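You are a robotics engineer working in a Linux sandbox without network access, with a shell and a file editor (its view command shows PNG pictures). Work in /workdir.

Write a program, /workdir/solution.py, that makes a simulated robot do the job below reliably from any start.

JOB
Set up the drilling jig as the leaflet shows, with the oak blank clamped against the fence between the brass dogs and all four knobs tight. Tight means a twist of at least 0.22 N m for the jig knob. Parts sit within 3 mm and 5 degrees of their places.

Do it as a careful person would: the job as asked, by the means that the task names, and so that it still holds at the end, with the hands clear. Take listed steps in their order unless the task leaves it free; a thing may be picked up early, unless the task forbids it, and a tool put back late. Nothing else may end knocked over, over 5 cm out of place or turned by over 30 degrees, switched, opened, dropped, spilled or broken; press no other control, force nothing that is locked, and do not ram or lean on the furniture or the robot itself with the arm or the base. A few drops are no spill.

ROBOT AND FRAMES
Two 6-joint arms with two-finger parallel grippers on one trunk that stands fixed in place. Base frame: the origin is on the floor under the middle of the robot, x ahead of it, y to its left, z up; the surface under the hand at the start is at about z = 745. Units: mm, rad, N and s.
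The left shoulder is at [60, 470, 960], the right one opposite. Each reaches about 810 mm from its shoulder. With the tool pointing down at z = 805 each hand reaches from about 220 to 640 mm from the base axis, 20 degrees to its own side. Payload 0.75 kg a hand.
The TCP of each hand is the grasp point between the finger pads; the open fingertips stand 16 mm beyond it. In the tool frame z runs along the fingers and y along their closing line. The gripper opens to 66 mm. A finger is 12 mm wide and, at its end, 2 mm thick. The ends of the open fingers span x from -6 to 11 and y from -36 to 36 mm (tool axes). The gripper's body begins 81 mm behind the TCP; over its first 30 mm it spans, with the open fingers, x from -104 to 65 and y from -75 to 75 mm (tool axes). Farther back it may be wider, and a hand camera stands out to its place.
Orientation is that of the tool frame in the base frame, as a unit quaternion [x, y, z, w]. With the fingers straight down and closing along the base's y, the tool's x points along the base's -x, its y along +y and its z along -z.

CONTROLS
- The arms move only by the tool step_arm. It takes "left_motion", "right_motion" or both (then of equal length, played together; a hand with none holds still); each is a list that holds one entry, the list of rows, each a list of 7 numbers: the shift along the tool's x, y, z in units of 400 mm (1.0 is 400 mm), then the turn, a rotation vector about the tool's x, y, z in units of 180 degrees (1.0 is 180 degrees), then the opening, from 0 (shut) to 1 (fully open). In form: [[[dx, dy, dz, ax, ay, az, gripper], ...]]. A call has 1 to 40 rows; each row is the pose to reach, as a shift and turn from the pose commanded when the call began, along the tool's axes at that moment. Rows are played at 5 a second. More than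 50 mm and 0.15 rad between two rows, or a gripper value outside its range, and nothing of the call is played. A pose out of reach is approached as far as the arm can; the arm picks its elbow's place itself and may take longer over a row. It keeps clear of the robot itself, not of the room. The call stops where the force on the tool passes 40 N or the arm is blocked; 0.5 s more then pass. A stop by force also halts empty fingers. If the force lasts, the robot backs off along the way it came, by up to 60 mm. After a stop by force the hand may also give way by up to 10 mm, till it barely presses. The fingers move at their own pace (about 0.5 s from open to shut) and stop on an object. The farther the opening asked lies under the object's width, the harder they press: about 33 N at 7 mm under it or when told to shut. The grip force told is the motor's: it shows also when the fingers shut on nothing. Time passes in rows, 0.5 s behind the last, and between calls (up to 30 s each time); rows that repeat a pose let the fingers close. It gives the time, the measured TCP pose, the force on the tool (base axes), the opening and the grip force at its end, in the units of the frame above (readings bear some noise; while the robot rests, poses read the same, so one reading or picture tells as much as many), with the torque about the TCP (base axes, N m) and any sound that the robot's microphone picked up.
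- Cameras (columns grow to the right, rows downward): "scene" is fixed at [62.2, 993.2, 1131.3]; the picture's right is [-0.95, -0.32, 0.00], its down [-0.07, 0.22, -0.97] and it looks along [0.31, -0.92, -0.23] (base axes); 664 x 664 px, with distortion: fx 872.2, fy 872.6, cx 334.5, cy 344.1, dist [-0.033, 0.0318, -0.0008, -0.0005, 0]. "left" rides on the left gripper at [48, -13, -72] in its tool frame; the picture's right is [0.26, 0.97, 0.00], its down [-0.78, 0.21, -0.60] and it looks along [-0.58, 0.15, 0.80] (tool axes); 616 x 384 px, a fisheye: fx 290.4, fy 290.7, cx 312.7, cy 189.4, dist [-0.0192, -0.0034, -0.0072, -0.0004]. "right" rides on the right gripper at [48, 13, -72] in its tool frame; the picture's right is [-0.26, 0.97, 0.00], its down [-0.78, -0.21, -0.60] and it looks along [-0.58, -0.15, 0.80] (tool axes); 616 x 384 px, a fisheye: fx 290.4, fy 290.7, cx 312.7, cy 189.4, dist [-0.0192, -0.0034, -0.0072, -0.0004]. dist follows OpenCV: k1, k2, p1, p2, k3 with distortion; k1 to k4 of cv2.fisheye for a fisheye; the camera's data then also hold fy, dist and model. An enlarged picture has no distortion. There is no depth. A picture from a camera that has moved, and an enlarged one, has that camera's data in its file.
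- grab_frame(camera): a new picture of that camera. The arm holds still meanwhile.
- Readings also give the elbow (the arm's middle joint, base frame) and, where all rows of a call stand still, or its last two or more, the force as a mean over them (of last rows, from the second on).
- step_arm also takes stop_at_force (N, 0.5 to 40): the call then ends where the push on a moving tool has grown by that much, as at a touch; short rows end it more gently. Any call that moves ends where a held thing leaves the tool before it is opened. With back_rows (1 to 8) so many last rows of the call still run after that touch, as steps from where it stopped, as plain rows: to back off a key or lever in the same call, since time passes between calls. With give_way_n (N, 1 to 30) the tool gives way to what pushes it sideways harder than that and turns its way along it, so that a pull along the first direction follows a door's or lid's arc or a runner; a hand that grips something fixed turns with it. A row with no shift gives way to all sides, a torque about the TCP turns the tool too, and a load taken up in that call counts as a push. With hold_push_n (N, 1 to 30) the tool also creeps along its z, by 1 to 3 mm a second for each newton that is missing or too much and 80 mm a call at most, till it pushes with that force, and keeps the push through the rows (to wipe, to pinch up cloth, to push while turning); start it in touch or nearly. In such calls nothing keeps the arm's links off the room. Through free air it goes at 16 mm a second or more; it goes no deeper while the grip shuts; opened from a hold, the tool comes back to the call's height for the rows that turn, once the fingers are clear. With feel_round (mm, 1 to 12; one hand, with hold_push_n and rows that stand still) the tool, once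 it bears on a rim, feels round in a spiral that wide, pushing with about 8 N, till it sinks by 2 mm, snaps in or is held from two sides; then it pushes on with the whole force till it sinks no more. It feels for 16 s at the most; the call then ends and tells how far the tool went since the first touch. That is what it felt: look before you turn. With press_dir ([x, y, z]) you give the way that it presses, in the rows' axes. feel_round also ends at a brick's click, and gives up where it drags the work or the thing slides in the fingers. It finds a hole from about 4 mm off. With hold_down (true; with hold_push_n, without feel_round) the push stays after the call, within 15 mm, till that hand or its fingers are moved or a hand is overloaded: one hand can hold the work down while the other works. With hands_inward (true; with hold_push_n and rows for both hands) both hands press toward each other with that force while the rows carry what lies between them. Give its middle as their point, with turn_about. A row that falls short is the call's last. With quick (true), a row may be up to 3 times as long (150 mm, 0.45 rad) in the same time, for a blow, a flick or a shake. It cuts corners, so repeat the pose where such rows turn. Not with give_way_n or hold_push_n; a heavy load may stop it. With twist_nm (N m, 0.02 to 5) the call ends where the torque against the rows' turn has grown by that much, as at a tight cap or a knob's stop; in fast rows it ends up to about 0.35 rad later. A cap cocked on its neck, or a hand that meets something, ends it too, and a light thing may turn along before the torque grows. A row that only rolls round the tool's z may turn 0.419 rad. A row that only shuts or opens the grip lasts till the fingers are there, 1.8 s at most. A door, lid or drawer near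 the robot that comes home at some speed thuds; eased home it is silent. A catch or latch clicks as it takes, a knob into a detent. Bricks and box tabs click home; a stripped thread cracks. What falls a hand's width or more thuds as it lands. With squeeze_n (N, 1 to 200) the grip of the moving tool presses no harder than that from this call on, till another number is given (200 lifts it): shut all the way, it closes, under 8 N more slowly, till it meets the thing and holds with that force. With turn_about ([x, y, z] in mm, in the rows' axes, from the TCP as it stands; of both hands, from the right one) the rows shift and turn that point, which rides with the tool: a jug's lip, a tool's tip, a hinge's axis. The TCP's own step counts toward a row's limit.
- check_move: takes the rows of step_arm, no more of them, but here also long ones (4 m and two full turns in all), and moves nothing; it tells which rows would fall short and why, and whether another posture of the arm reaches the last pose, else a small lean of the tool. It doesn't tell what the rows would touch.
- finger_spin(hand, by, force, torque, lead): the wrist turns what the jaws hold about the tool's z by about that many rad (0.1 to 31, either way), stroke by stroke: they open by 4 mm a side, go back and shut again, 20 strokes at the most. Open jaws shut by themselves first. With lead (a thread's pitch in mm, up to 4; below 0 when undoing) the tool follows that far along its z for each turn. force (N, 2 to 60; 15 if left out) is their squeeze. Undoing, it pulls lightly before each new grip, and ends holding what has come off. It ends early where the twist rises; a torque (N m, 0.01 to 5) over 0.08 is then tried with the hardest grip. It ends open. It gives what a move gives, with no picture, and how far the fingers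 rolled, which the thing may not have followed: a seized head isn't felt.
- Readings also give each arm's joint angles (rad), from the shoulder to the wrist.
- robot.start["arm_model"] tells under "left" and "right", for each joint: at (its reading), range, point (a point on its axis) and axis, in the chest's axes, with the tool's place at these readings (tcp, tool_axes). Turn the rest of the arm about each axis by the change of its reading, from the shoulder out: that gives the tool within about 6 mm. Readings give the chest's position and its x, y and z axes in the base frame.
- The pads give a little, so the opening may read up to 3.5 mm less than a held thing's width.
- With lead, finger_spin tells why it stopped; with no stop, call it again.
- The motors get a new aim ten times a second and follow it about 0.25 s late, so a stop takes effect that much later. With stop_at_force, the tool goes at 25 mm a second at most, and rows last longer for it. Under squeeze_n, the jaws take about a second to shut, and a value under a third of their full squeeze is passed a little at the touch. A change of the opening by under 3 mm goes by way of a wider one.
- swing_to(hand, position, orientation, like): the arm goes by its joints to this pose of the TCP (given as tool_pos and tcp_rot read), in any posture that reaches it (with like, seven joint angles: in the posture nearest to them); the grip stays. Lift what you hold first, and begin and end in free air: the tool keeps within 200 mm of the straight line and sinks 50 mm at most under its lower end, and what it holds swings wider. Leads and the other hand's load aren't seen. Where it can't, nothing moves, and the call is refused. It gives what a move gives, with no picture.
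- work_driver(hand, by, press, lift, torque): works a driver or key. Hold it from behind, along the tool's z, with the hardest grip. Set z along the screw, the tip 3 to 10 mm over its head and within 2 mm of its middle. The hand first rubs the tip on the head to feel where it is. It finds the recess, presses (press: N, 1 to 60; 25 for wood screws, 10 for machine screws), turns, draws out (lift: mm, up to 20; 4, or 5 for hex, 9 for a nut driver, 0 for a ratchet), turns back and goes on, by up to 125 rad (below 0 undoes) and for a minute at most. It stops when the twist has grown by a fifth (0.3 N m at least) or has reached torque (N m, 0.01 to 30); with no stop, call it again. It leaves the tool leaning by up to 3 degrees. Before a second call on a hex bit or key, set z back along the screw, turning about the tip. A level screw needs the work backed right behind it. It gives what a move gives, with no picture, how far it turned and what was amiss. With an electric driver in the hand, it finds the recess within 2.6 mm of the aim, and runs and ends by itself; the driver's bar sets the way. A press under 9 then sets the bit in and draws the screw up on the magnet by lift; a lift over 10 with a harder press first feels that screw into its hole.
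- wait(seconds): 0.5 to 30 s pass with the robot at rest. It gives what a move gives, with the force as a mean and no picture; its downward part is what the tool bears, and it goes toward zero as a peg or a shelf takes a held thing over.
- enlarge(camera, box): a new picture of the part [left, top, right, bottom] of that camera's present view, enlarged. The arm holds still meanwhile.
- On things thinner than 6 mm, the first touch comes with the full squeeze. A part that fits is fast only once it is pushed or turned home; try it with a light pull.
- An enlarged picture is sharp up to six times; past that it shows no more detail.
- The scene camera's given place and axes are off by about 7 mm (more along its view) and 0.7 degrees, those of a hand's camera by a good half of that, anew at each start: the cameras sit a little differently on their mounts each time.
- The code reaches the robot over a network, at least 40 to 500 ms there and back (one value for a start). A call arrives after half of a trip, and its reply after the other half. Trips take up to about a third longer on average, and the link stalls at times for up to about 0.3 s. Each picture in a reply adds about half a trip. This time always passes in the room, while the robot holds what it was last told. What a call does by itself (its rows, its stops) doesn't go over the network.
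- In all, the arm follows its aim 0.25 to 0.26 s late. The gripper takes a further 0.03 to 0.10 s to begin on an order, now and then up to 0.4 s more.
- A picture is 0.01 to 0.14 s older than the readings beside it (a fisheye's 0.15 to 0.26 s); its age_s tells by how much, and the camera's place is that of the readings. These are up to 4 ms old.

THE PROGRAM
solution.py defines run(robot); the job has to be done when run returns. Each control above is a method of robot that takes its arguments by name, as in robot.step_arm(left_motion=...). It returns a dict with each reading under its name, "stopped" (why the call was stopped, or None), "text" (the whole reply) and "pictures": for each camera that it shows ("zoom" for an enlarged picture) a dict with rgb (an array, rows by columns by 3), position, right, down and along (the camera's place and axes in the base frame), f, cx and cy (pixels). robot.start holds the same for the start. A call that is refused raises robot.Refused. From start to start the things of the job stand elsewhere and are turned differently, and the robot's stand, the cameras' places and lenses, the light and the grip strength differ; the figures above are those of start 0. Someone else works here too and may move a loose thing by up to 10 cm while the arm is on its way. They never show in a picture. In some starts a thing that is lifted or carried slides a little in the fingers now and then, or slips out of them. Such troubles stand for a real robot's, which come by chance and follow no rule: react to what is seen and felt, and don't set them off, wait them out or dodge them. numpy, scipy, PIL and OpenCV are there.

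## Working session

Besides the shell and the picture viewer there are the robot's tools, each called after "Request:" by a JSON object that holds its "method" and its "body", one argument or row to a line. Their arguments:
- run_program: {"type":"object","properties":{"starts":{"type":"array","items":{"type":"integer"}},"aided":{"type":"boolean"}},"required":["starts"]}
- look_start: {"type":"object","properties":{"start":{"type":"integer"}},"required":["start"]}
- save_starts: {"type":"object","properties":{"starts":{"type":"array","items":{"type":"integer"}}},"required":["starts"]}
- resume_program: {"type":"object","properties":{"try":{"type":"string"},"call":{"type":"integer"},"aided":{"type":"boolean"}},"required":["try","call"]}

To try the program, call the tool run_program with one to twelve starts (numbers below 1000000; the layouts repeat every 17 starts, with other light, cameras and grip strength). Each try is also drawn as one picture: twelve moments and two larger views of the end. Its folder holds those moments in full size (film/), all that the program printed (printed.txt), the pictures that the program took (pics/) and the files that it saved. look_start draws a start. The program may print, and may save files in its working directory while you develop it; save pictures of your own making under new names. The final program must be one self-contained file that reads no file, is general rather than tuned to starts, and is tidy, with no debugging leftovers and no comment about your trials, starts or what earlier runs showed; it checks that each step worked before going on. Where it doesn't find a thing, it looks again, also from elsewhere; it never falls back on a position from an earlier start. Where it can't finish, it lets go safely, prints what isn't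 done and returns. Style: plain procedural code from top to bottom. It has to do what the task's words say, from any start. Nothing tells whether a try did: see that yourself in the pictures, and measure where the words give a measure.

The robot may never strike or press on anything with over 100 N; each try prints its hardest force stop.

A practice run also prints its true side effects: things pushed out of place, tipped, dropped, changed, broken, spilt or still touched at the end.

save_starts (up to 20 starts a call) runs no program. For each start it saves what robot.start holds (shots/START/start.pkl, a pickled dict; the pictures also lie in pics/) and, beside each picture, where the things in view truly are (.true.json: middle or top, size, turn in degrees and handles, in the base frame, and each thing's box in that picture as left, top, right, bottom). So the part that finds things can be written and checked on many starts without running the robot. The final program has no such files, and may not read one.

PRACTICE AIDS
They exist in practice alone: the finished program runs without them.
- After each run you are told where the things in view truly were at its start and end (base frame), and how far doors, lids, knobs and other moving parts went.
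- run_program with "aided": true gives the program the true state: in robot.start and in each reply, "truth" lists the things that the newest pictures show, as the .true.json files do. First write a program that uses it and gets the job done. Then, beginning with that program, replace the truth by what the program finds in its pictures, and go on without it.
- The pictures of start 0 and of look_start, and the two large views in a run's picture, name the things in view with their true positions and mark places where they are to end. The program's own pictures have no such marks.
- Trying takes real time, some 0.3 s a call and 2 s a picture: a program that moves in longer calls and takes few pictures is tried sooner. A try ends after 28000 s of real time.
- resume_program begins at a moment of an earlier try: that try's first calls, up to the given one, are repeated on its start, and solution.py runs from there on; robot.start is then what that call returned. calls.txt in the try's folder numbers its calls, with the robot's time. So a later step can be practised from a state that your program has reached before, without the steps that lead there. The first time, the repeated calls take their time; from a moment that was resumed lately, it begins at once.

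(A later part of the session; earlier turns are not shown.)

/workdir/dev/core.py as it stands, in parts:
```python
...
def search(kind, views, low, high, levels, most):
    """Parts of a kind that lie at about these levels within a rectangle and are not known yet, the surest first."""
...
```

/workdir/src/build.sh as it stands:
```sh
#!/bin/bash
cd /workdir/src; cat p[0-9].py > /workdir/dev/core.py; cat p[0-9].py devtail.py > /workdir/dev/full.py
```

```bash
cd /workdir; cat src/p6.py
```

```text
# ---------------------------------------------------------------- handling

SHOULDER_ONLY = np.eye(6)[1]


def joints_along(h, poses):
    """Joint targets for poses near by, without those that are out of reach or beyond the wrist's stop."""
    targets = [ARMS[h]['q']]
    for q in (joints_near(h, T) for T in poses):
        if q is not None and np.abs(q - targets[-1]).max() < 2.5:
            targets.append(q)
    return targets[1:] or targets


def line_to(h, T):
    """Joint targets along the straight line to a pose near by."""
    start = true_pose(h)
    d = gap(start, T)
    count = int(length(d[:3]) / 15 + length(d[3:]) / 0.15) + 1
    return joints_along(h, [pose(start[:3, 3] + d[:3] * s, rot(d[3:] * s) @ start[:3, :3]) for s in np.arange(1, count + 1) / count])


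def move_to(h, T, pace, **options):
    return not drive(h, line_to(h, T), pace, **options)['stopped']


def lever(h, point):
    """How a point of the tool moves, and how the tool turns, with each joint."""
    T, J = chain(h, ARMS[h]['q'], True)
    return np.vstack([J[:3] + np.cross(J[3:].T, T[:3, :3] @ point).T, J[3:]])


def miss_below(h, T, point):
    """By how much a point would miss its place in T if the shoulder alone lowered it, and that shoulder angle."""
    now, arc = true_pose(h), lever(h, point)[:, 1]
    miss = np.r_[apply(T, point) - apply(now, point), gap(now, T)[3:]]
    return miss - arc * miss[2] / arc[2], miss[2] / arc[2]


def wrist_step(h, point, miss):
    L, weight = lever(h, point), np.array([1, 1, 0, 15, 15, 80])
    L = L - np.outer(L[:, 1], L[2]) / L[2, 1]
    return np.r_[0, 0, 0, np.linalg.lstsq(L[:, 3:] * weight[:, None], miss * weight, rcond=None)[0]]


def poise(h, T, point, height, pace):
    """Go to where the shoulder alone would lower the tool by height onto T."""
    q = joints_near(h, T)
    if q is not None:
        move_to(h, true_pose(h, q + SHOULDER_ONLY * height / lever(h, point)[2, 1]), pace)


def line_up(h, T, point, within, turn_within=0.02):
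    """The big joints stick and jump, so the wrist does the fine aiming over T."""
    for _ in range(6):
        miss, fall = miss_below(h, T, point)
        if length(miss[:2]) > 3.5 or length(miss[3:5]) > 0.03 or fall < 0.003:
            poise(h, T, point, 12, 4.0)
            poise(h, T, point, 6, 2.0)
        elif length(miss[:2]) > within or abs(miss[5]) > turn_within:
            drive(h, [ARMS[h]['q'] + wrist_step(h, point, miss)], 1.0)
        else:
            break


def shoulder(h, angle, pace=2.0):
    return drive(h, [ARMS[h]['q'] + angle * SHOULDER_ONLY], pace, free=False)


def dab(h, T, point, push=0.011):
    """Lower the tool onto T by the shoulder, and on by an angle that presses with a few newtons."""
    return shoulder(h, miss_below(h, T, point)[1] + push)


def stir(h, T, point, radius, turn, phase):
    """Keep pressing and rub the point round its place in T."""
    arm, miss = ARMS[h], miss_below(h, T, point)[0]
    ring = [np.r_[radius * size * rot((phase + k * 1.1) * Z) @ X, 0, 0, turn * np.sin(1.9 * k + phase)]
            for k, size in enumerate([0.4, 0.6, 0.8, 1, 1, 1, 1, 1, 0.7, 0.5, 0])]
    commands = np.array(lead(h, arm['q'], [arm['q'] + wrist_step(h, point, miss + step) for step in ring], 9.0)[0])
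    commands[:, 1] = arm['command'][1] + 0.002
    return send(h, commands)


def set_fingers(h, opening, rows=4, **options):
    arm = ARMS[h]
    send(h, [arm['q'] + arm['lag'][:, 0]] * rows, float(np.clip(opening, 0, FULL_OPENING)), **options)
    return arm['width']


def holding(h):
    arm = ARMS[h]
    return -5 < arm['width'] - arm['held']['width'] < 3.5


def held_pose(h):
    return true_pose(h) @ ARMS[h]['held']['grip']


def widest_opening(part, T, width):
    """Share the free room round the part between the inside and the outside of the fingers."""
    heights = height_map(things(part))
    for extra in (14, 11, 8, 6):
        if headroom(widened(heights, extra // 2 - 1), apply(T, fingers(width + extra))) > 0.5:
            return min(width + extra, FULL_OPENING)
    return width + 4


def withdraw(h, opening=FULL_OPENING):
    """Draw the fingers out backwards, and rise."""
    T = true_pose(h)
    back = Z - T[:3, 2]
    move_to(h, shifted(T, back / length(back) * 22), 7.0, free=False)
    move_to(h, shifted(T, back / length(back) * 22 + 26 * Z), 13.0, opening=opening, rest=2)


def lose(part, T):
    """Note that a part is not at T, where it was thought to be."""
    part.update(pose=None, home=None, last=T)
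    for arm in ARMS.values():
        if arm['held'] is part:
            arm['held'] = None


def find_again(part, T, view):
    """The pose of a part that is to be picked up, from a close view; None if it is not there."""
    kind, others = part['kind'], things(part)
    spread = (4, 4, 1, 1, 1, 4 if SHAPES[kind]['period'] or abs(T[2, 2]) < 0.5 else 0.01)
    fits = [fit(kind, T, [view], spread, (10, 7, 4, 3, 2, 2), others, by_colour=2)]
    if fits[0]['match'] < 0.85:
        fits += [fit(kind, shifted(T, [dx, dy, 0]), [view], spread, (7, 4, 3, 2, 2), others) for dx, dy in product((0, -4, 4), repeat=2)]
    found = max(fits, key=lambda f: f['match'] * f['good'])
    if kind == 'arm':
        reverse = fit(kind, found['pose'] @ spin(np.pi), [view], spread, (4, 3, 2, 2), others)
        found = reverse if reverse['match'] > found['match'] + 0.04 else found
    fill = filled(kind, found['pose'], [view], others)
    WORLD['log'].append(('pick', view, kind, found))  # dev
    print('pick', kind, view['hand'], 'tilt %.0f' % np.degrees(np.arccos(-view['tool'][2, 2])), T[:3, 3], gap(T, found['pose'])[:3], 'match %.2f seen %.2f fill %.2f' % (found['match'], found['seen'], fill))  # dev
    there = belief(kind, found['match'], fill * 2.2) > 0.52 or (kind == 'washer' and found['match'] > 0.7)
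    return found['pose'] if there else None


def pick(plan):
    """Look at the part once more from close by, grasp it and lift it clear."""
    part, h, G, width = plan['part'], plan['hand'], plan['grasp']['pose'], plan['grasp']['width']
    arm = ARMS[h]
    part['failed'].append(plan['key'])
    if not travel(h, shifted(plan['source'] @ G, 48 * Z), FULL_OPENING):
        return False
    found = find_again(part, plan['source'], look(h))
    if found is None:
        WORLD['refuted'].append((part['kind'], middle_of(part['kind'], part['pose'])))
        lose(part, part['pose'])
        return False
    part['pose'], T = found, found @ G
    if length(gap(found, plan['source'])[3:]) > 2:
        return False
    move_to(h, shifted(T, 22 * Z), 13.0, opening=widest_opening(part, T, width))
    poise(h, T, 10 * Z, 6, 4.0)
    line_up(h, T, 10 * Z, 1.0, 0.03)
    for _ in range(2):
        if miss_below(h, T, 10 * Z)[1] > 0.002:
            dab(h, T, 10 * Z, 0.0)
    miss = apply(T, 10 * Z) - apply(true_pose(h), 10 * Z)  # dev
    opening = arm['opening']
    if plan['grasp'].get('scrapes') or miss_below(h, T, 10 * Z)[1] > 0.006:
        dab(h, T, 10 * Z, 0.012 * plan['grasp'].get('scrapes', 0))
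        send(h, [arm['command']] * 5, 0)
    else:
        set_fingers(h, 0, 5)
    grip = inv(true_pose(h)) @ part['pose']
    grip[1, 3] -= apply(grip, apply(G, 12 * Z))[1]
    width = width if plan['grasp']['exact'] else float(np.clip(arm['width'] + 1, width - 5, width + 3))
    part.update(grip=grip, settled=grip, width=width, last=part['pose'], pose=None)
    arm['held'] = part
    print('  miss', miss, apply(T, 10 * Z) - apply(true_pose(h), 10 * Z), 'width', arm['width'])  # dev
    if holding(h):
        move_to(h, shifted(true_pose(h), 30 * Z), 10.0, free=False)
    if not holding(h):
        lose(part, part['last'])
        set_fingers(h, opening)
        withdraw(h)
    return arm['held'] is part


def let_go(h, spare=4.0):
    """Open the fingers a little and draw them out."""
    part, T = ARMS[h]['held'], held_pose(h)
    if holding(h):
        part['pose'], ARMS[h]['held'] = T, None
    else:
        lose(part, T)
    set_fingers(h, part['width'] + spare)
    withdraw(h)


def measure_grip(h, view):
    """Correct where the held part sits in the fingers from a picture of it: near where it settled there,
    unless the picture clearly shows that it has slid or swung."""
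    part, tool, others = ARMS[h]['held'], view['tool'], things()
    kind, reaches = part['kind'], (8, 6, 4, 3, 2, 2)
    spread = (2, 0.7, 0.6, 1.2, 1.2, 1.5) if kind in ('dog', 'post') else (2, 0.7, 1.5, 1.5, 3, 1.5)
    found = fit(kind, tool @ part['settled'], [view], spread, reaches, others, tool)
    if found['match'] < 0.8:
        starts = [tool @ about(8 * Z, [dx, 0, dz, 0, swing, 0]) @ part['settled']
                  for dx, dz, swing in product((-5, 0, 5), (-4, 0, 5), (-0.3, -0.12, 0, 0.12, 0.3))]
        other = max((fit(kind, T, [view], (3, 1, 3, 2, 6, 2), reaches, others, tool) for T in starts), key=lambda f: f['good'] * f['match'])
        print('  regrip? %.2f %d -> %.2f %d' % (found['match'], found['good'], other['match'], other['good']), gap(found['pose'], other['pose']) * [1, 1, 1, 57, 57, 57])  # dev
        if other['match'] > max(found['match'] + 0.15, 0.65) and other['good'] > max(1.15 * found['good'], 18):
            found, part['settled'] = other, inv(tool) @ other['pose']
    WORLD['log'].append(('grip', view, kind, found))  # dev
    print('  grip', gap(part['grip'], inv(tool) @ found['pose']) * [1, 1, 1, 57, 57, 57], 'match %.2f good %d' % (found['match'], found['good']))  # dev
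    part['grip'] = inv(tool) @ found['pose']


def fits_there(h, T):
    """Whether the arm reaches T with the gripper's body clear."""
    return joints_for(h, T) is not None and headroom(height_map(things()), apply(T, BODY)) > 2


def move_plate(T):
    """Note the plate's new place, and with it that of all that is on it."""
    WORLD['plate']['pose'] = pose([*T[:2, 3], MAT], rot(heading(T) * Z))
    for part in mounted():
        part['pose'] = WORLD['plate']['pose'] @ part['home']


def in_the_way():
    return things(WORLD['plate']) + [(arm['held']['kind'], held_pose(h)) for h, arm in ARMS.items() if arm['held']]


def measure_plate(view):
    """The plate's pose as this view shows it, or None if it is not where it was. The fence, once on, shows it too."""
    plate, riders = WORLD['plate'], [('fence', part['home']) for part in mounted() if part['kind'] == 'fence']
    found = fit('plate', plate['pose'], [view], (1.3, 1.3, 0.8, 0.2, 0.2, 0.5), (8, 5, 3, 2, 2), in_the_way(), riders=riders)
    WORLD['log'].append(('plate', view, 'plate', found))  # dev
    print('  plate', gap(plate['pose'], found['pose']) * [1, 1, 1, 57, 57, 57], 'match %.2f good %d' % (found['match'], found['good']), np.sqrt(np.diag(found['covariance']))[:3])  # dev
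    if found['match'] < 0.5:
        return None
    move_plate(found['pose'])
    return found['pose']


def follow_plate(view):
    """Fit the plate where it was, or else some centimetres from there, with all that is on it."""
    best, held = dict(match=-1, good=1), [(arm['held']['kind'], held_pose(h)) for h, arm in ARMS.items() if arm['held']]
    for dx, dy, turn in sorted(product((0, -14, 14, -28, 28), (0, -14, 14, -28, 28), (0, -0.07, 0.07)), key=length):
        if best['match'] < 0.75:
            T = WORLD['plate']['pose'] @ pose([dx, dy, 0], rot(turn * Z))
            found = fit('plate', T, [view], (5, 5, 1, 0.25, 0.25, 2), (12, 8, 5, 3, 2, 2), [(p['kind'], T @ p['home']) for p in mounted()] + held)
            best = max(best, found, key=lambda f: f['match'] * f['good'])
    return best


def overview(h):
    """Measure the whole plate, and the fence on it, from farther away; returns the view."""
    plate = WORLD['plate']
    for yaw in (0.0, 0.6, -0.6):
        centre = apply(plate['pose'], [0, 0, 30])
        view = inspect(h, centre, 250 + 100 * abs(yaw), yaw) or views_of([centre], 300, yaw)[0]
        found = follow_plate(view)
        WORLD['log'].append(('over', view, 'plate', found))  # dev
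        print('  overview', gap(plate['pose'], found['pose']) * [1, 1, 1, 57, 57, 57], 'match %.2f good %d' % (found['match'], found['good']))  # dev
        found = found if found['match'] > 0.6 else search_plate(view)
        if found:
            break
    else:
        raise GaveUp('the plate is not to be seen')
    move_plate(found['pose'])
    for part in mounted():
        if part['kind'] == 'fence':
            fence = fit('fence', found['pose'] @ part['home'], [view], (1, 1, 0.2, 0.1, 0.1, 0.5), (5, 3, 2, 2), things(part, plate))
            print('  fence', gap(part['home'], inv(found['pose']) @ fence['pose']) * [1, 1, 1, 57, 57, 57], 'match %.2f' % fence['match'])  # dev
            part['home'] = inv(found['pose']) @ fence['pose']
    return view


def set_down(h, spot, lands):
    """Lower the held part to a pose from which it comes to rest as lands, and let it go.
    If it has swung too far in the fingers for that, it is let go as it hangs."""
    part = ARMS[h]['held']
    planned = spot @ GRASPS[part['kind']][part['failed'][-1][1]]['pose']
    travel(h, shifted(planned, 30 * Z))
    if holding(h):
        measure_grip(h, look(h))
        T, points = spot @ inv(part['grip']), part_points(part['kind'])
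        if not fits_there(h, T):
            T = shifted(planned, (apply(spot, points)[:, 2].min() - apply(planned @ part['grip'], points)[:, 2].min()) * Z)
        poise(h, T, part['grip'][:3, 3], 6, 5.0)
        dab(h, T, part['grip'][:3, 3], 0.005)
    print('  set down', spot[:3, 3], gap(spot, held_pose(h)) * [1, 1, 1, 57, 57, 57])  # dev
    let_go(h, 8.0)
    if part['pose'] is not None:
        part['pose'] = pose([*part['pose'][:2, 3], lands[2, 3]], lands[:3, :3])


def shed(h):
    """The part has tipped over between the fingers: let it fall from low over a free spot, leaning so that it lands flat."""
    part = ARMS[h]['held']
    kind, key, maps = part['kind'], part['failed'][-1], clearance_maps(things())
    holds = [hold for spot in free_spots(kind, pose(), maps, 30) for hold in holds_at(kind, shifted(spot, 14 * Z), maps, [key]).values()]
    if holds:
        spot = min(holds, key=lambda hold: hold[0])[1]
        travel(h, spot @ spin(0.4, X) @ GRASPS[kind][key[1]]['pose'])
    let_go(h, 8.0)


# ---------------------------------------------------------------- putting parts in

# free: where the part is let go, from its home; stages: how far above that it meets an edge, how
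# widely it is stirred and turned there to find its way in, and the height to which it then goes down
FITS = {
    'insert': dict(free=(0, 0, 9), stages=[(9, 1.2, 0.012, 0)]),
    'fence': dict(free=(0, 0, 0), stages=[(49, 1.0, 0.008, 0)]),
    'blank': dict(free=(-20, 0, 8), stages=[(12, 1.2, 0.01, 0)]),
    'arm': dict(free=(0, 0, 0), stages=[(27, 1.3, 0, 15), (9, 0, 0.035, 0)]),
    'dog': dict(free=(0, 0, 0), stages=[(18, 1.3, 0, 0)]),
    'post': dict(free=(0, 0, 0), stages=[(18, 1.3, 0, 0)]),
    'washer': dict(free=(0, 0, 4.5), stages=[(8.5, 1.2, 0, 0)]),
    'knob': dict(free=(0, 0, 11), stages=[(0, 1.2, 0, None)]),
}


def end_heights(h, seat):
    """How high the ends of the held part's underside are over its seat."""
    _, _, half_x, half_y, _, _ = SHAPES[ARMS[h]['held']['kind']]['solids'][0]
    return apply(held_pose(h), np.outer([-0.8, 0.8], X) * half_x * bool(half_y))[:, 2] - seat[2, 3]


def height_over(h, seat):
    return end_heights(h, seat).max()


def has_sunk(h, seat, level, enough):
    """Whether the pressed part has passed the edge at that level; in doubt it is pressed on from where it is."""
    if level - enough < height_over(h, seat) < level - 1.8:
        shoulder(h, 0.01)
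    return height_over(h, seat) < level - enough


def find_way_in(h, seat_of, level, radius, turn, down_to):
    """Dab the part onto its seat, and then all round it, until it sinks past the edge at that level and on down to a height."""
    part, seat, enough = ARMS[h]['held'], seat_of(False), 3.0 if down_to is None else 4.0
    for attempt in range(12):
        if attempt:
            shoulder(h, -0.015, 3.0)
        if attempt % 2 == 1 and holding(h):
            seat = seat_of(True)
        wide, phase = np.sqrt(max(attempt - 1, 0)) * 0.6, 2.4 * attempt
        aim = seat @ pose(wide * radius * rot(phase * Z) @ X, rot(wide * turn * np.sin(1.7 * phase) * Z))
        T, foot = shifted(aim @ inv(part['grip']), level * Z), part['grip'][:3, 3]
        if not holding(h) or not fits_there(h, T):
            return False
        line_up(h, T, foot, 0.5, turn / 2 or 0.03)
        before = miss_below(h, T, foot)[0]  # dev
        dab(h, T, foot)
        if height_over(h, seat) > level - 0.3:
            dab(h, T, foot, 0.016)
        print('  dab', attempt, 'aim', gap(seat, aim)[[0, 1, 5]] * [1, 1, 57], 'poised', -before[[0, 1, 3, 4, 5]] * [1, 1, 57, 57, 57], 'landed', (gap(seat, held_pose(h)) - level * np.r_[Z, 0, 0, 0]) * [1, 1, 1, 57, 57, 57], 'F', WORLD['robot'].log[-1]['r'][h + '_ft_force'][2])  # dev
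        if not has_sunk(h, seat, level, enough):
            stir(h, T, foot, radius, turn, phase)
            print('    stirred', (gap(seat, held_pose(h)) - level * np.r_[Z, 0, 0, 0]) * [1, 1, 1, 57, 57, 57], 'F', WORLD['robot'].log[-1]['r'][h + '_ft_force'][2])  # dev
            if not has_sunk(h, seat, level, enough):
                continue
        if down_to is None or sink(h, seat, down_to) < max(down_to + 5, level - 9):
            return holding(h)
        print('  not in', end_heights(h, seat))  # dev
        move_to(h, shifted(true_pose(h), (level + 2 - end_heights(h, seat).min()) * Z), 4.0, free=False)
    return False


def sink(h, seat, level):
    """Lower the part step by step to a height over its seat, stirring it where it sticks; returns the height reached.
    A long part may only have tipped in the fingers, with one end caught, which a picture shows."""
    part, stuck = ARMS[h]['held'], 0
    while stuck < 3 and holding(h):
        now, before = held_pose(h), height_over(h, seat)
        height = max(level - 1.5 * (level == 0), before - 10)
        T = pose([*(now[:2, 3] + seat[:2, 3]) / 2, seat[2, 3] + height], seat[:3, :3]) @ inv(part['grip'])
        move_to(h, T, 3.5, free=False)
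        print('  sink', (gap(seat, held_pose(h)) - level * np.r_[Z, 0, 0, 0]) * [1, 1, 1, 57, 57, 57], 'F', WORLD['robot'].log[-1]['r'][h + '_ft_force'])  # dev
        if height_over(h, seat) < level + 2.5:
            break
        if height_over(h, seat) > before - 3:
            stuck += 1
            stir(h, true_pose(h), part['grip'][:3, 3], 0.8, 0, stuck)
    if SHAPES[part['kind']]['solids'][0][3] and holding(h):
        measure_grip(h, look(h))
        print('  ends', end_heights(h, seat) - level)  # dev
    return height_over(h, seat)


def seat_finder(plan):
    """A function that gives the pose at which the part is to be let go, if asked from a new picture."""
    h, relative, plates = plan['hand'], inv(WORLD['plate']['pose']) @ plan['target'], [WORLD['plate']['pose']]

    def seat_of(anew):
        if anew:
            view = look(h)
            measure_grip(h, view)
            found = measure_plate(view)
            WORLD['plate']['astray'] = found is None
            plates.append(WORLD['plate']['pose'] if found is None else found)
        return plates[-1] @ relative
    return seat_of


def approach(plan, seat_of):
    """Carry the part over its place, measure both and come down close."""
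    h, part = plan['hand'], plan['part']
    level, relative = FITS[part['kind']]['stages'][0][0], inv(WORLD['plate']['pose']) @ plan['target']
    for attempt in range(2):
        if attempt:
            overview(h)
        if not travel(h, shifted(WORLD['plate']['pose'] @ relative @ inv(part['grip']), (level + 22) * Z)) or not holding(h):
            return False
        seat = seat_of(True)
        if not WORLD['plate']['astray']:
            break
    poise(h, shifted(seat @ inv(part['grip']), level * Z), part['grip'][:3, 3], 6, 3.5)
    return holding(h)


def put_in(plan):
    """Bring the held part to its seat; says whether it is there, ready to be let go."""
    h, kind, seat_of = plan['hand'], plan['part']['kind'], seat_finder(plan)
    if not approach(plan, seat_of):
        return False
    if kind == 'knob':
        return start_thread(h, seat_of)
    return all(find_way_in(h, seat_of, *stage) for stage in FITS[kind]['stages'])


# shifts (x, z) and turns from a place, from which fits begin when a part is checked there
CHECKS = {'insert': [(0, 0, 0)], 'washer': [(0, 0, 0), (0, 2.5, 0)],
          'knob': list(product([0], (0, -2.5, 2.5), (0, 0.35, -0.35))),
          'blank': list(product((0, -4, -8), (0, 4), (0, 0.06, -0.06))),
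          **{kind: [(0, dz, 0) for dz in (0, 4, 8, 13, 19, 25, 31, 37, 43) if dz <= FITS[kind]['stages'][0][0] + 1]
             for kind in ('fence', 'arm', 'dog', 'post')}}


def see_at(part, place, view):
    """Fit a part near a place on the plate; the result's pose is in the plate's frame.
    In its pocket the insert shows as an inlay, outlined all round by a dark gap."""
    kind, plate = part['kind'].replace('insert', 'inlay'), measure_plate(view)
    plate = WORLD['plate']['pose'] if plate is None else plate
    play = {'blank': 4.0, 'knob': 1.5}.get(kind, 0.6)
    fits = [fit(kind, plate @ shifted(place, [dx, 0, dz]) @ spin(turn), [view], (play, play, 3, 2, 2, 20 if kind == 'knob' else 2),
                (8, 5, 3, 2, 2), things(part), plate) for dx, dz, turn in CHECKS[part['kind']]]
    found = max(fits, key=lambda f: f['match'] * min(f['good'], 25))
    fill = 1.0 if kind == 'washer' else filled(kind, found['pose'], [view], things(part))
    WORLD['log'].append(('home', view, kind, found))  # dev
    print('  home', gap(place, inv(plate) @ found['pose']) * [1, 1, 1, 57, 57, 57], 'match %.2f good %d fill %.2f' % (found['match'], found['good'], fill))  # dev
    sight = view['camera'][:3, 3] - apply(found['pose'], 40 * Z)
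    vague = kind in ('dog', 'post') and (length(sight[:2]) < 0.33 * sight[2] or found['good'] < 16)
    sure = found['match'] * min(1.0, fill / 0.45) > 0.52 and found['good'] > 10 and not vague
    return dict(found, pose=inv(plate) @ found['pose'], world=found['pose'], sure=sure)


def check_at(h, part, place):
    """The fit of a part near a place on the plate, from here or else from other sides; None if it is not there."""
    found = see_at(part, place, look(h))
    for yaw in (0.0, 0.7, -0.7):
        if not found['sure']:
            for view in views_of([apply(WORLD['plate']['pose'], place[:3, 3] + 15 * Z)], 170, yaw, 15 if not yaw else 5):
                found = see_at(part, place, view)
    return found if found['sure'] else None
```

```bash
cd /workdir; cat src/p8.py
```

```text
# ---------------------------------------------------------------- the job

# the leaflet's steps in order: part, its name and its home, from its place (mm) and heading (degrees) on the plate
STEPS = [(kind, f'{side} {name}'.strip(), pose((x, sign * y, z), rot(yaw * DEG * Z)))
         for kind, name, (x, y, z), yaw in [('insert', 'square insert', (29, 0, 12), 0), ('fence', 'fence', (70, 0, 30), 90),
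                                            ('washer', 'fence washer', (70, 120, 66), 0), ('knob', 'fence knob', (70, 120, 68), 0),
                                            ('dog', 'brass dog', (30, 90.2, 12), 0), ('blank', 'oak blank', (31, 0, 30), 90),
                                            ('post', 'heel post', (-70, 55, 12), 0), ('arm', 'clamp arm', (-22, 55, 48), 0),
                                            ('washer', 'clamp washer', (-22, 55, 62), 0), ('knob', 'clamp knob', (-22, 55, 64), 0)]
         for side, sign in ([('left', 1), ('right', -1)] if y else [('', 0)])]


def find_plate(views):
    """Find the plate in the first pictures, or else from other places high over the table."""
    places = [('right', -250, 0.2), ('right', -60, 0.3), ('right', -450, 0.2), ('left', 100, 0.3), ('left', 300, 0.2)]
    while views or places:
        if not views:
            h, y, tilt = places.pop(0)
            travel(h, hand_pose([360, y, 1000], 0, tilt))
            views.append(look(h))
        view = views.pop(0)
        found = search_plate(view)
        if found:
            WORLD['plate']['pose'] = found['pose']
            add_sighting(view, found)
            solve_errors()
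            return view['hand']
    raise GaveUp('the plate is not to be seen')


def get_bearings(robot):
    """Find the plate, calibrate both arms on it and find the loose parts."""
    WORLD.update(plate=new_part('plate'), mat=np.array([[200.0, -800], [750, 800]]), refuted=[])
    PARTS.extend(new_part(kind) for kind, count in STOCK.items() for _ in range(count))
    views = [make_view(h, robot.start['pictures'][h]) for h in ('right', 'left')]
    for h, arm in ARMS.items():
        resync(h, arm['command'])
    first = find_plate(views)
    WORLD['mat'] = WORLD['plate']['pose'][:2, 3] + [-50, 0] + np.array([-MAT_HALF, MAT_HALF])
    close = [view for h in sorted(ARMS, key=lambda h: h != first) for view in calibrate(h, 9)]
    views = first_survey()
    for view in close + views:
        aim_view(view)
    for h in ARMS:
        learn_tint(h, [view for view in close + views if view['hand'] == h])
    measure_mat(views)
    bounds = WORLD['mat'] + [[-90], [90]]
    if not locate(STOCK, views, bounds, 0.6):
        views += second_survey()
        locate(STOCK, views, bounds, 0.53)
    add_strips()
    WORLD['log'] += [('survey', view, 'plate', WORLD['plate'].copy()) for view in close + views]  # dev


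def next_plan(kind, parts, home):
    """The best plan to bring one of the loose parts to a home, or None. Parts on that home's side come first."""
    plate = WORLD['plate']['pose']
    goal = plate @ shifted(home, FITS[kind]['free'])
    best, plans = np.inf, [None]
    for aside, part in sorted(((abs(p['pose'][1, 3] - plate[1, 3] - 2.5 * home[1, 3]) / 250, p) for p in parts), key=lambda option: option[0]):
        if aside + EASY / 2 < best:
            plan = plan_for(part, goal)
            if plan['cost'] + aside < best:
                best = plan['cost'] + aside
                plans.append(plan)
    return plans[-1]


def put_back(h):
    """Lift the held part clear and return it to where it was taken from."""
    part = ARMS[h]['held']
    move_to(h, shifted(true_pose(h), 40 * Z), 6.0, free=False)
    if holding(h):
        set_down(h, part['last'], part['last'])
    elif ARMS[h]['width'] > 0.8:
        shed(h)
    else:
        lose(part, held_pose(h))


def mount(part, home, found):
    """Note that a part is at its home; a knob keeps its height and heading on the thread."""
    knob = part['kind'] == 'knob'
    part.update(home=pose([*home[:2, 3], found[2, 3]], rot(heading(found) * Z)) if knob else home, free=FREE_RUN)
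    move_plate(WORLD['plate']['pose'])


def settle(h, part, home):
    """Check a part that lies at or near its home, and push or press it the rest of the way; says whether it is home."""
    kind, place = part['kind'], inv(WORLD['plate']['pose']) @ part['pose']
    home = min(variants(kind, home), key=lambda V: length(gap(V, place)[3:]))
    place = shifted(home, [place[0, 3] - home[0, 3], 0, 0] if kind == 'blank' else 7.5 * Z * (kind == 'knob'))
    for attempt in range(6):
        found = check_at(h, part, place)
        if found is None:
            lose(part, part['pose'])
            return False
        plate, T = WORLD['plate']['pose'], found['pose']
        if kind == 'insert':
            T = shifted(home, 8 * Z * (found['match'] < 0.9))
        part['pose'], miss = plate @ T, gap(home, T)
        if kind == 'blank':
            miss[0] = min(miss[0], 0.0)
            short = 80 * abs(miss[5]) - miss[0]
            if short < 1.6 + 0.3 * attempt or miss[2] > 3 or attempt == 5:
                break
            h, place = shove(part, plate[:3, 0], MAT + 38, short + 5 + 2 * attempt), home
        elif kind in PRESS_POINTS:
            points = np.array(PRESS_POINTS[kind])
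            proud = (apply(T, points) - apply(home, points))[:, 2]
            k = attempt % 5 if kind == 'insert' else proud.argmax()
            if (proud[k] < 1.6 + 0.4 * attempt and (attempt or kind != 'insert')) or length(miss[:2]) > 5 or attempt == 5:
                break
            h = press(part, apply(part['pose'], points[k]), proud[k])
        else:
            break
    if length(miss[:2]) > 3 or miss[2] > {'knob': 12, 'washer': 5}.get(kind, 3) or (kind == 'knob' and miss[2] < 3.5):
        return False
    mount(part, home, T)
    return True


def lies_near(part, home):
    """Whether a loose part lies where a push or a press may bring it home."""
    kind, place = part['kind'], inv(WORLD['plate']['pose']) @ part['pose']
    miss = min((gap(V, place) for V in variants(kind, home)), key=lambda d: length(d[3:]))
    if kind == 'blank':
        return -26 < miss[0] < 3 and abs(miss[1]) < 2.5 and length(miss[3:]) < 0.15
    return kind != 'knob' and length(miss[:2]) < 4 and length(miss[3:]) < 0.2


def sticks(h):
    """Whether the held part stays behind when it is gently lifted."""
    start = true_pose(h)
    move_to(h, shifted(start, 12 * Z), 4.0, free=False)
    if true_pose(h)[2, 3] > start[2, 3] + 4.5:
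        return False
    move_to(h, start, 4.0, free=False)
    return True


def stays_in(plan):
    """Whether a part that did not go in as planned is best let go at its place: it has slipped out
    of the fingers right over it, has tipped in them after entering, or sticks there."""
    h, kind = plan['hand'], plan['part']['kind']
    miss = gap(plan['target'], held_pose(h))
    if length(miss[:2]) > 12 or miss[2] > 80:
        return False
    if not holding(h):
        return kind != 'knob' and (ARMS[h]['width'] < 0.8 or miss[2] < FITS[kind]['stages'][0][0] - 2)
    return sticks(h)


def stage(plan):
    """Carry a part to the place from which it is to be taken anew."""
    if pick(plan):
        set_down(plan['hand'], plan['target'], plan['lands'])
        plan['part']['staged'] += 1
        plan['part']['failed'].remove(plan['key'])


def install(kind, home):
    """Bring one part of a kind to its home on the plate, trying again whenever a step fails; returns the part.
    One that has slipped away before is used first, since it may lie in the way of others."""
    for attempt in range(18):
        for part in missing(kind):
            if 'last' in part:
                look_for(kind, part.pop('last'))
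        for part in loose(kind):
            if lies_near(part, home) and attempt % 2 and settle(busy_hand(), part, home):
                return part
        strays = [part for part in loose(kind) if part['failed']]
        if any(len(part['pushes']) < 3 and not holds_at(kind, part['pose'], clearance_maps(things(part))) and nudge(part) for part in strays):
            continue
        plan = next_plan(kind, strays, home) or next_plan(kind, loose(kind), home)
        if plan is None and ((missing(kind) and look_for(kind)) or any(nudge(part) for part in loose(kind))):
            continue
        if plan is None:
            raise GaveUp('it is not to be seen, or no hand can take it to its place')
        h, part = plan['hand'], plan['part']
        if len(part['failed']) > 1 and plan['cost'] > 9 + 4 * len(part['pushes']) + 6 * (kind == 'washer' or 'lands' in plan) and nudge(part):
            continue
        print('==', kind, home[:3, 3], h, 'cost %.1f' % plan['cost'], 'staged' * ('lands' in plan), 'call', WORLD['robot'].n, WORLD['robot'].log[-1]['r'].get('time_s'))  # dev
        if 'lands' in plan:
            stage(plan)
        elif pick(plan) and not put_in(plan) and not stays_in(plan):
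            put_back(h)
        elif ARMS[h]['held']:
            let_go(h)
            part['pose'] = plan['target'] if part['pose'] is None else part['pose']
            if settle(h, part, home):
                return part
    raise GaveUp('it did not go in')


def fetch_early():
    """Move the parts that the growing jig would shield to places where they stay within reach."""
    homes = [(kind, WORLD['plate']['pose'] @ home) for kind, _, home in STEPS]
    for kind in ('dog', 'blank', 'post', 'arm', 'knob'):
        last = max(k for k, step in enumerate(STEPS) if step[0] == kind)
        for part in loose(kind):
            later = clearance_maps(things(part) + homes[:last])
            sources, shielded = (holds_at(kind, part['pose'], maps) for maps in (clearance_maps(things(part)), later))
            if effort(kind, shielded) > max(effort(kind, sources) + 1.5, EASY):
                plan = staging_plan(part, sources, seats(kind, homes[last][1], later), later)
                if plan['cost'] < np.inf:
                    stage(plan)


def do_step(kind, home):
    """Put a part in; a knob is also screwed tight, and put on anew if it has come off."""
    if kind == 'knob' and not any(part['kind'] == 'knob' and part['home'][0, 3] < 0 for part in mounted()):
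        for blank in [part for part in mounted() if part['kind'] == 'blank']:
            views_of([blank['pose'][:3, 3]], 200, 0.0, 15)
            if not settle(busy_hand(), blank, blank['home']):
                raise GaveUp('the blank has left its place')
    part = next((part for part in mounted() if part['kind'] == kind and length(gap(part['home'], home)[:2]) < 5), None)
    for _ in range(5):
        part = part or install(kind, home)
        if kind == 'fence':
            overview(busy_hand())
        if kind != 'knob' or tighten(part, home):
            return
        if check_at(busy_hand(), part, part['home']) is None:
            lose(part, part['pose'])
            part = None
    raise GaveUp('it did not come tight')


def clear_hands():
    """Let go of whatever the fingers hold, where it cannot fall, and take both hands away."""
    for h, arm in ARMS.items():
        if arm['held'] and holding(h) and sticks(h):
            let_go(h)
        elif arm['held']:
            put_back(h)
        elif arm['opening'] < FULL_OPENING:
            set_fingers(h, arm['width'] + 8, squeeze_n=200)
            withdraw(h)
        park(h)


def persist(action, *arguments):
    """Carry out an action; if it fails, clear the hands and begin it once more."""
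    try:
        action(*arguments)
    except Exception:
        print('RETRY', traceback.format_exc()[-700:])  # dev
        clear_hands()
        action(*arguments)


def run(robot):
    begin(robot)
    WORLD['log'] = Log()  # dev
    steps = list(STEPS)
    try:
        get_bearings(robot)
        persist(fetch_early)
        while steps:
            keep_state(len(STEPS) - len(steps))  # dev
            persist(do_step, steps[0][0], steps[0][2])
            steps.pop(0)
        print('The jig is set up.')
    except Exception as reason:
        print(f'Stopped at the {steps[0][1]}: {reason}. Not done: {", ".join(step[1] for step in steps)}.')
    clear_hands()
```

```bash
cd /workdir; cat > src/final.sh <<'EOF'
#!/bin/bash
cd /workdir; src/build.sh; grep -v '# dev$' dev/core.py > solution.py
python - <<'PY'
import ast,builtins,re
s=open('/workdir/solution.py').read(); t=ast.parse(s)
top=set()
for n in t.body:
    if isinstance(n,(ast.FunctionDef,ast.ClassDef)): top.add(n.name)
    elif isinstance(n,(ast.Import,ast.ImportFrom)): top|={(a.asname or a.name) for a in n.names}
    elif isinstance(n,ast.Assign):
        for g in n.targets: top|={x.id for x in ast.walk(g) if isinstance(x,ast.Name)}
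loads=[x.id for x in ast.walk(t) if isinstance(x,ast.Name) and isinstance(x.ctx,ast.Load)]
print('unused top-level:',[n for n in top if n not in loads])
for f in t.body:
    if isinstance(f,ast.FunctionDef):
        st={x.id for x in ast.walk(f) if isinstance(x,ast.Name) and isinstance(x.ctx,ast.Store)}
        args={x.arg for x in ast.walk(f) if isinstance(x,ast.arg)}
        inner={x.name for x in ast.walk(f) if isinstance(x,(ast.FunctionDef,ast.ExceptHandler)) and x.name}
        ld={x.id for x in ast.walk(f) if isinstance(x,ast.Name) and isinstance(x.ctx,ast.Load)}
        u=(st|args)-ld-{'_'}; 
        if u: print(f.name,'unused',u)
        u=ld-st-args-inner-top-set(dir(builtins))
        if u: print(f.name,'UNDEFINED',u)
print([l.strip()[:100] for l in s.split('\n') if re.search(r"print\(|'log'|traceback|keep_state|truth|open\(",l)])
print(len(s.split('\n')),'lines; longest',max(map(len,s.split('\n'))))
PY
EOF
chmod +x src/final.sh; src/final.sh; grep -n '^\s*#' solution.py | grep -v -- '-----'
```

```text
unused top-level: []
['def footprint(half_x, half_y, yaw, cell, rim):', 'scores = np.array([cv2.filter2D(image, -1, footprint(half_x, half_y, yaw, cell, rim), borderType=cv2', "print('The jig is set up.')", 'print(f\'Stopped at the {steps[0][1]}: {reason}. Not done: {", ".join(step[1] for step in steps)}.\')']
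2238 lines; longest 155
244:# A part's frame lies in the middle of its underside, x along its length. An edge point is a
245:# row of: position, direction, the normals of its two faces and the way out of the part.
296:# edges; rods (x, y, radius, bottom, top) whose outline depends on the view;
297:# solids (x, y, half length, half width or 0 if round, bottom, top); period of the part's symmetry
324:# cross-sections of a finger in the tool frame: z, least x, greatest x, inner and outer y beyond half the opening
1107:# width between the pads; heights of the fingertips and of the pads' contact in the part's frame (fingertips
1108:# that are higher than the contact go on down till they scrape the ground); places along the part
1612:# free: where the part is let go, from its home; stages: how far above that it meets an edge, how
1613:# widely it is stirred and turned there to find its way in, and the height to which it then goes down
1730:# shifts (x, z) and turns from a place, from which fits begin when a part is checked there
1978:# the leaflet's steps in order: part, its name and its home, from its place (mm) and heading (degrees) on the plate
```

```bash
cd /workdir; sed -n 1,60p dev/mock.py; df -h /workdir | tail -1; du -sh runs
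```

```text
import sys,pickle,time,os,contextlib,io
import full as c; from full import *
class Mock:
    class Refused(Exception): pass
    def __init__(s,start): s.start=start; s.q={}; s.w={'left':66,'right':66}; s.t=0; s.cmd={}; s.rows=0
    def reply(s):
        r=dict(stopped=None,text='',time_s=s.t)
        for h in ARMS:
            q=s.q[h]; T=chain(h,q)
            r.update({h+'_joint angles':np.insert(q*SIGN[h],2,0),h+'_tool_pos':T[:3,3],h+'_tcp_rot':Rotation.from_matrix(T[:3,:3]).as_quat(),h+'_gripper_width':s.w[h],h+'_ft_force':[0,0,0],h+'_torque':[0,0,.5 if getattr(s,'left',1)<=0 else .05],h+'_finger_force':9})
        return r
    def step_arm(s,left_motion=None,right_motion=None,**kw):
        h='left' if left_motion else 'right'; rows=(left_motion or right_motion)[0]; assert 1<=len(rows)<=40
        last=pose()
        for row in rows:
            D=pose(np.array(row[:3])*400,rot(np.array(row[3:6])*np.pi)); d=gap(last,D); roll=length((inv(last)@D)[:2,2])<1e-6 and length(d[:3])<1e-3
            assert length(d[:3])<50 and length(d[3:])<(.419 if roll else .15),(d,roll); assert 0<=row[6]<=1; last=D
        f=sys._getframe(1)
        while f.f_code.co_name!='send': f=f.f_back
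        q=f.f_locals['q']; assert np.all(q>LOW-.08) and np.all(q<HIGH+.08),q
        s.q[h]=q-ARMS[h]['lag'][:,0]; s.t+=len(rows)*.2+.8; s.rows+=len(rows)
        names=[]
        while f: names.append(f); f=f.f_back
        N=[f.f_code.co_name for f in names]
        if 'start_thread' in N and 'poise' not in N and 'find_way_in' not in N: s.q[h]=ARMS[h]['q']
        s.w[h]=rows[-1][6]*66
        if not s.w[h]: s.w[h]=35 if 'tighten' in N else ARMS[h]['held']['width']-1 if ARMS[h]['held'] else names[N.index('pick')].f_locals['width']-1 if 'pick' in N else 0
        if 'turn_knob' in N:
            L=names[N.index('turn_knob')].f_locals; a=min(L['start']-L['end'],s.left); s.left-=a; s.phase=L['start']-a if s.left>0 or a>0 else s.phase
            if s.left<=0 and 'twist_nm' in kw: return dict(s.reply(),stopped='twist')
        if 'start_thread' in N: s.left=37; s.phase=0
        return s.reply()
    def grab_frame(s,camera): s.t+=.5; return dict(s.reply(),pictures={camera:None})
    def swing_to(s,**kw): return s.reply()
def fake_fit(kind,start,views,*a,**k):
    f=sys._getframe(1); N=[]
    while f: N.append(f.f_code.co_name); f=f.f_back
    if 'see_knob' in N and kind=='knob':
        z=68 if start[0,3]>WORLD['plate']['pose'][0,3]+20 else 64
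        start=pose([*start[:2,3],MAT+z+M.left/2/np.pi*1.25],rot(M.phase*Z))
    return dict(pose=start,match=1,good=100,seen=1,covariance=np.eye(6))
c.fit=fake_fit; c.filled=lambda *a:1; c.make_view=lambda h,p:dict(tool=true_pose(h),still=True,hand=h,camera=true_pose(h)@pose([48,0,-73])); c.keep_state=lambda k:0; c.BUDGET=1000; c.learn_lag=lambda *a:0
for st in [int(a) for a in sys.argv[1:]]:
    n,W,A,P=pickle.load(open(f'det{st}.pkl','rb')); M=Mock(None); rb=Proxy(M); t0=time.time()
    def begin(robot):
        WORLD.clear(); WORLD.update(W,robot=robot,refuted=[]); ARMS.clear(); ARMS.update(A); PARTS[:]=[new_part(p['kind'],p['pose']) for p in P]
        for h,a in ARMS.items(): a['adrift']=False; a['lag'][:,1]=0; M.q[h]=a['q']
        robot.log.append(dict(r=M.reply()))
    c.begin=begin; c.get_bearings=lambda r:0
    with open(f'/tmp/mock{st}.txt','w') as f, contextlib.redirect_stdout(f): c.job(rb)
    L=open(f'/tmp/mock{st}.txt').read().split('\n')
    print(st,'cpu %.0f robot %.0f calls %d'%(time.time()-t0,M.t,rb.n),L[-2][:90],'| staged',[l.split()[1] for l in L if 'staged' in l],[' '.join(l.split()[1:6:2]) for l in L if l.startswith('tighten')],[l.split()[1:4:2] for l in L if l.startswith('  pushed')],[l[8:60] for l in L if l.startswith('  early') and 'inf' in l])
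/dev/vda        252G  8.5G   73G  11% /
6.0G	runs
```

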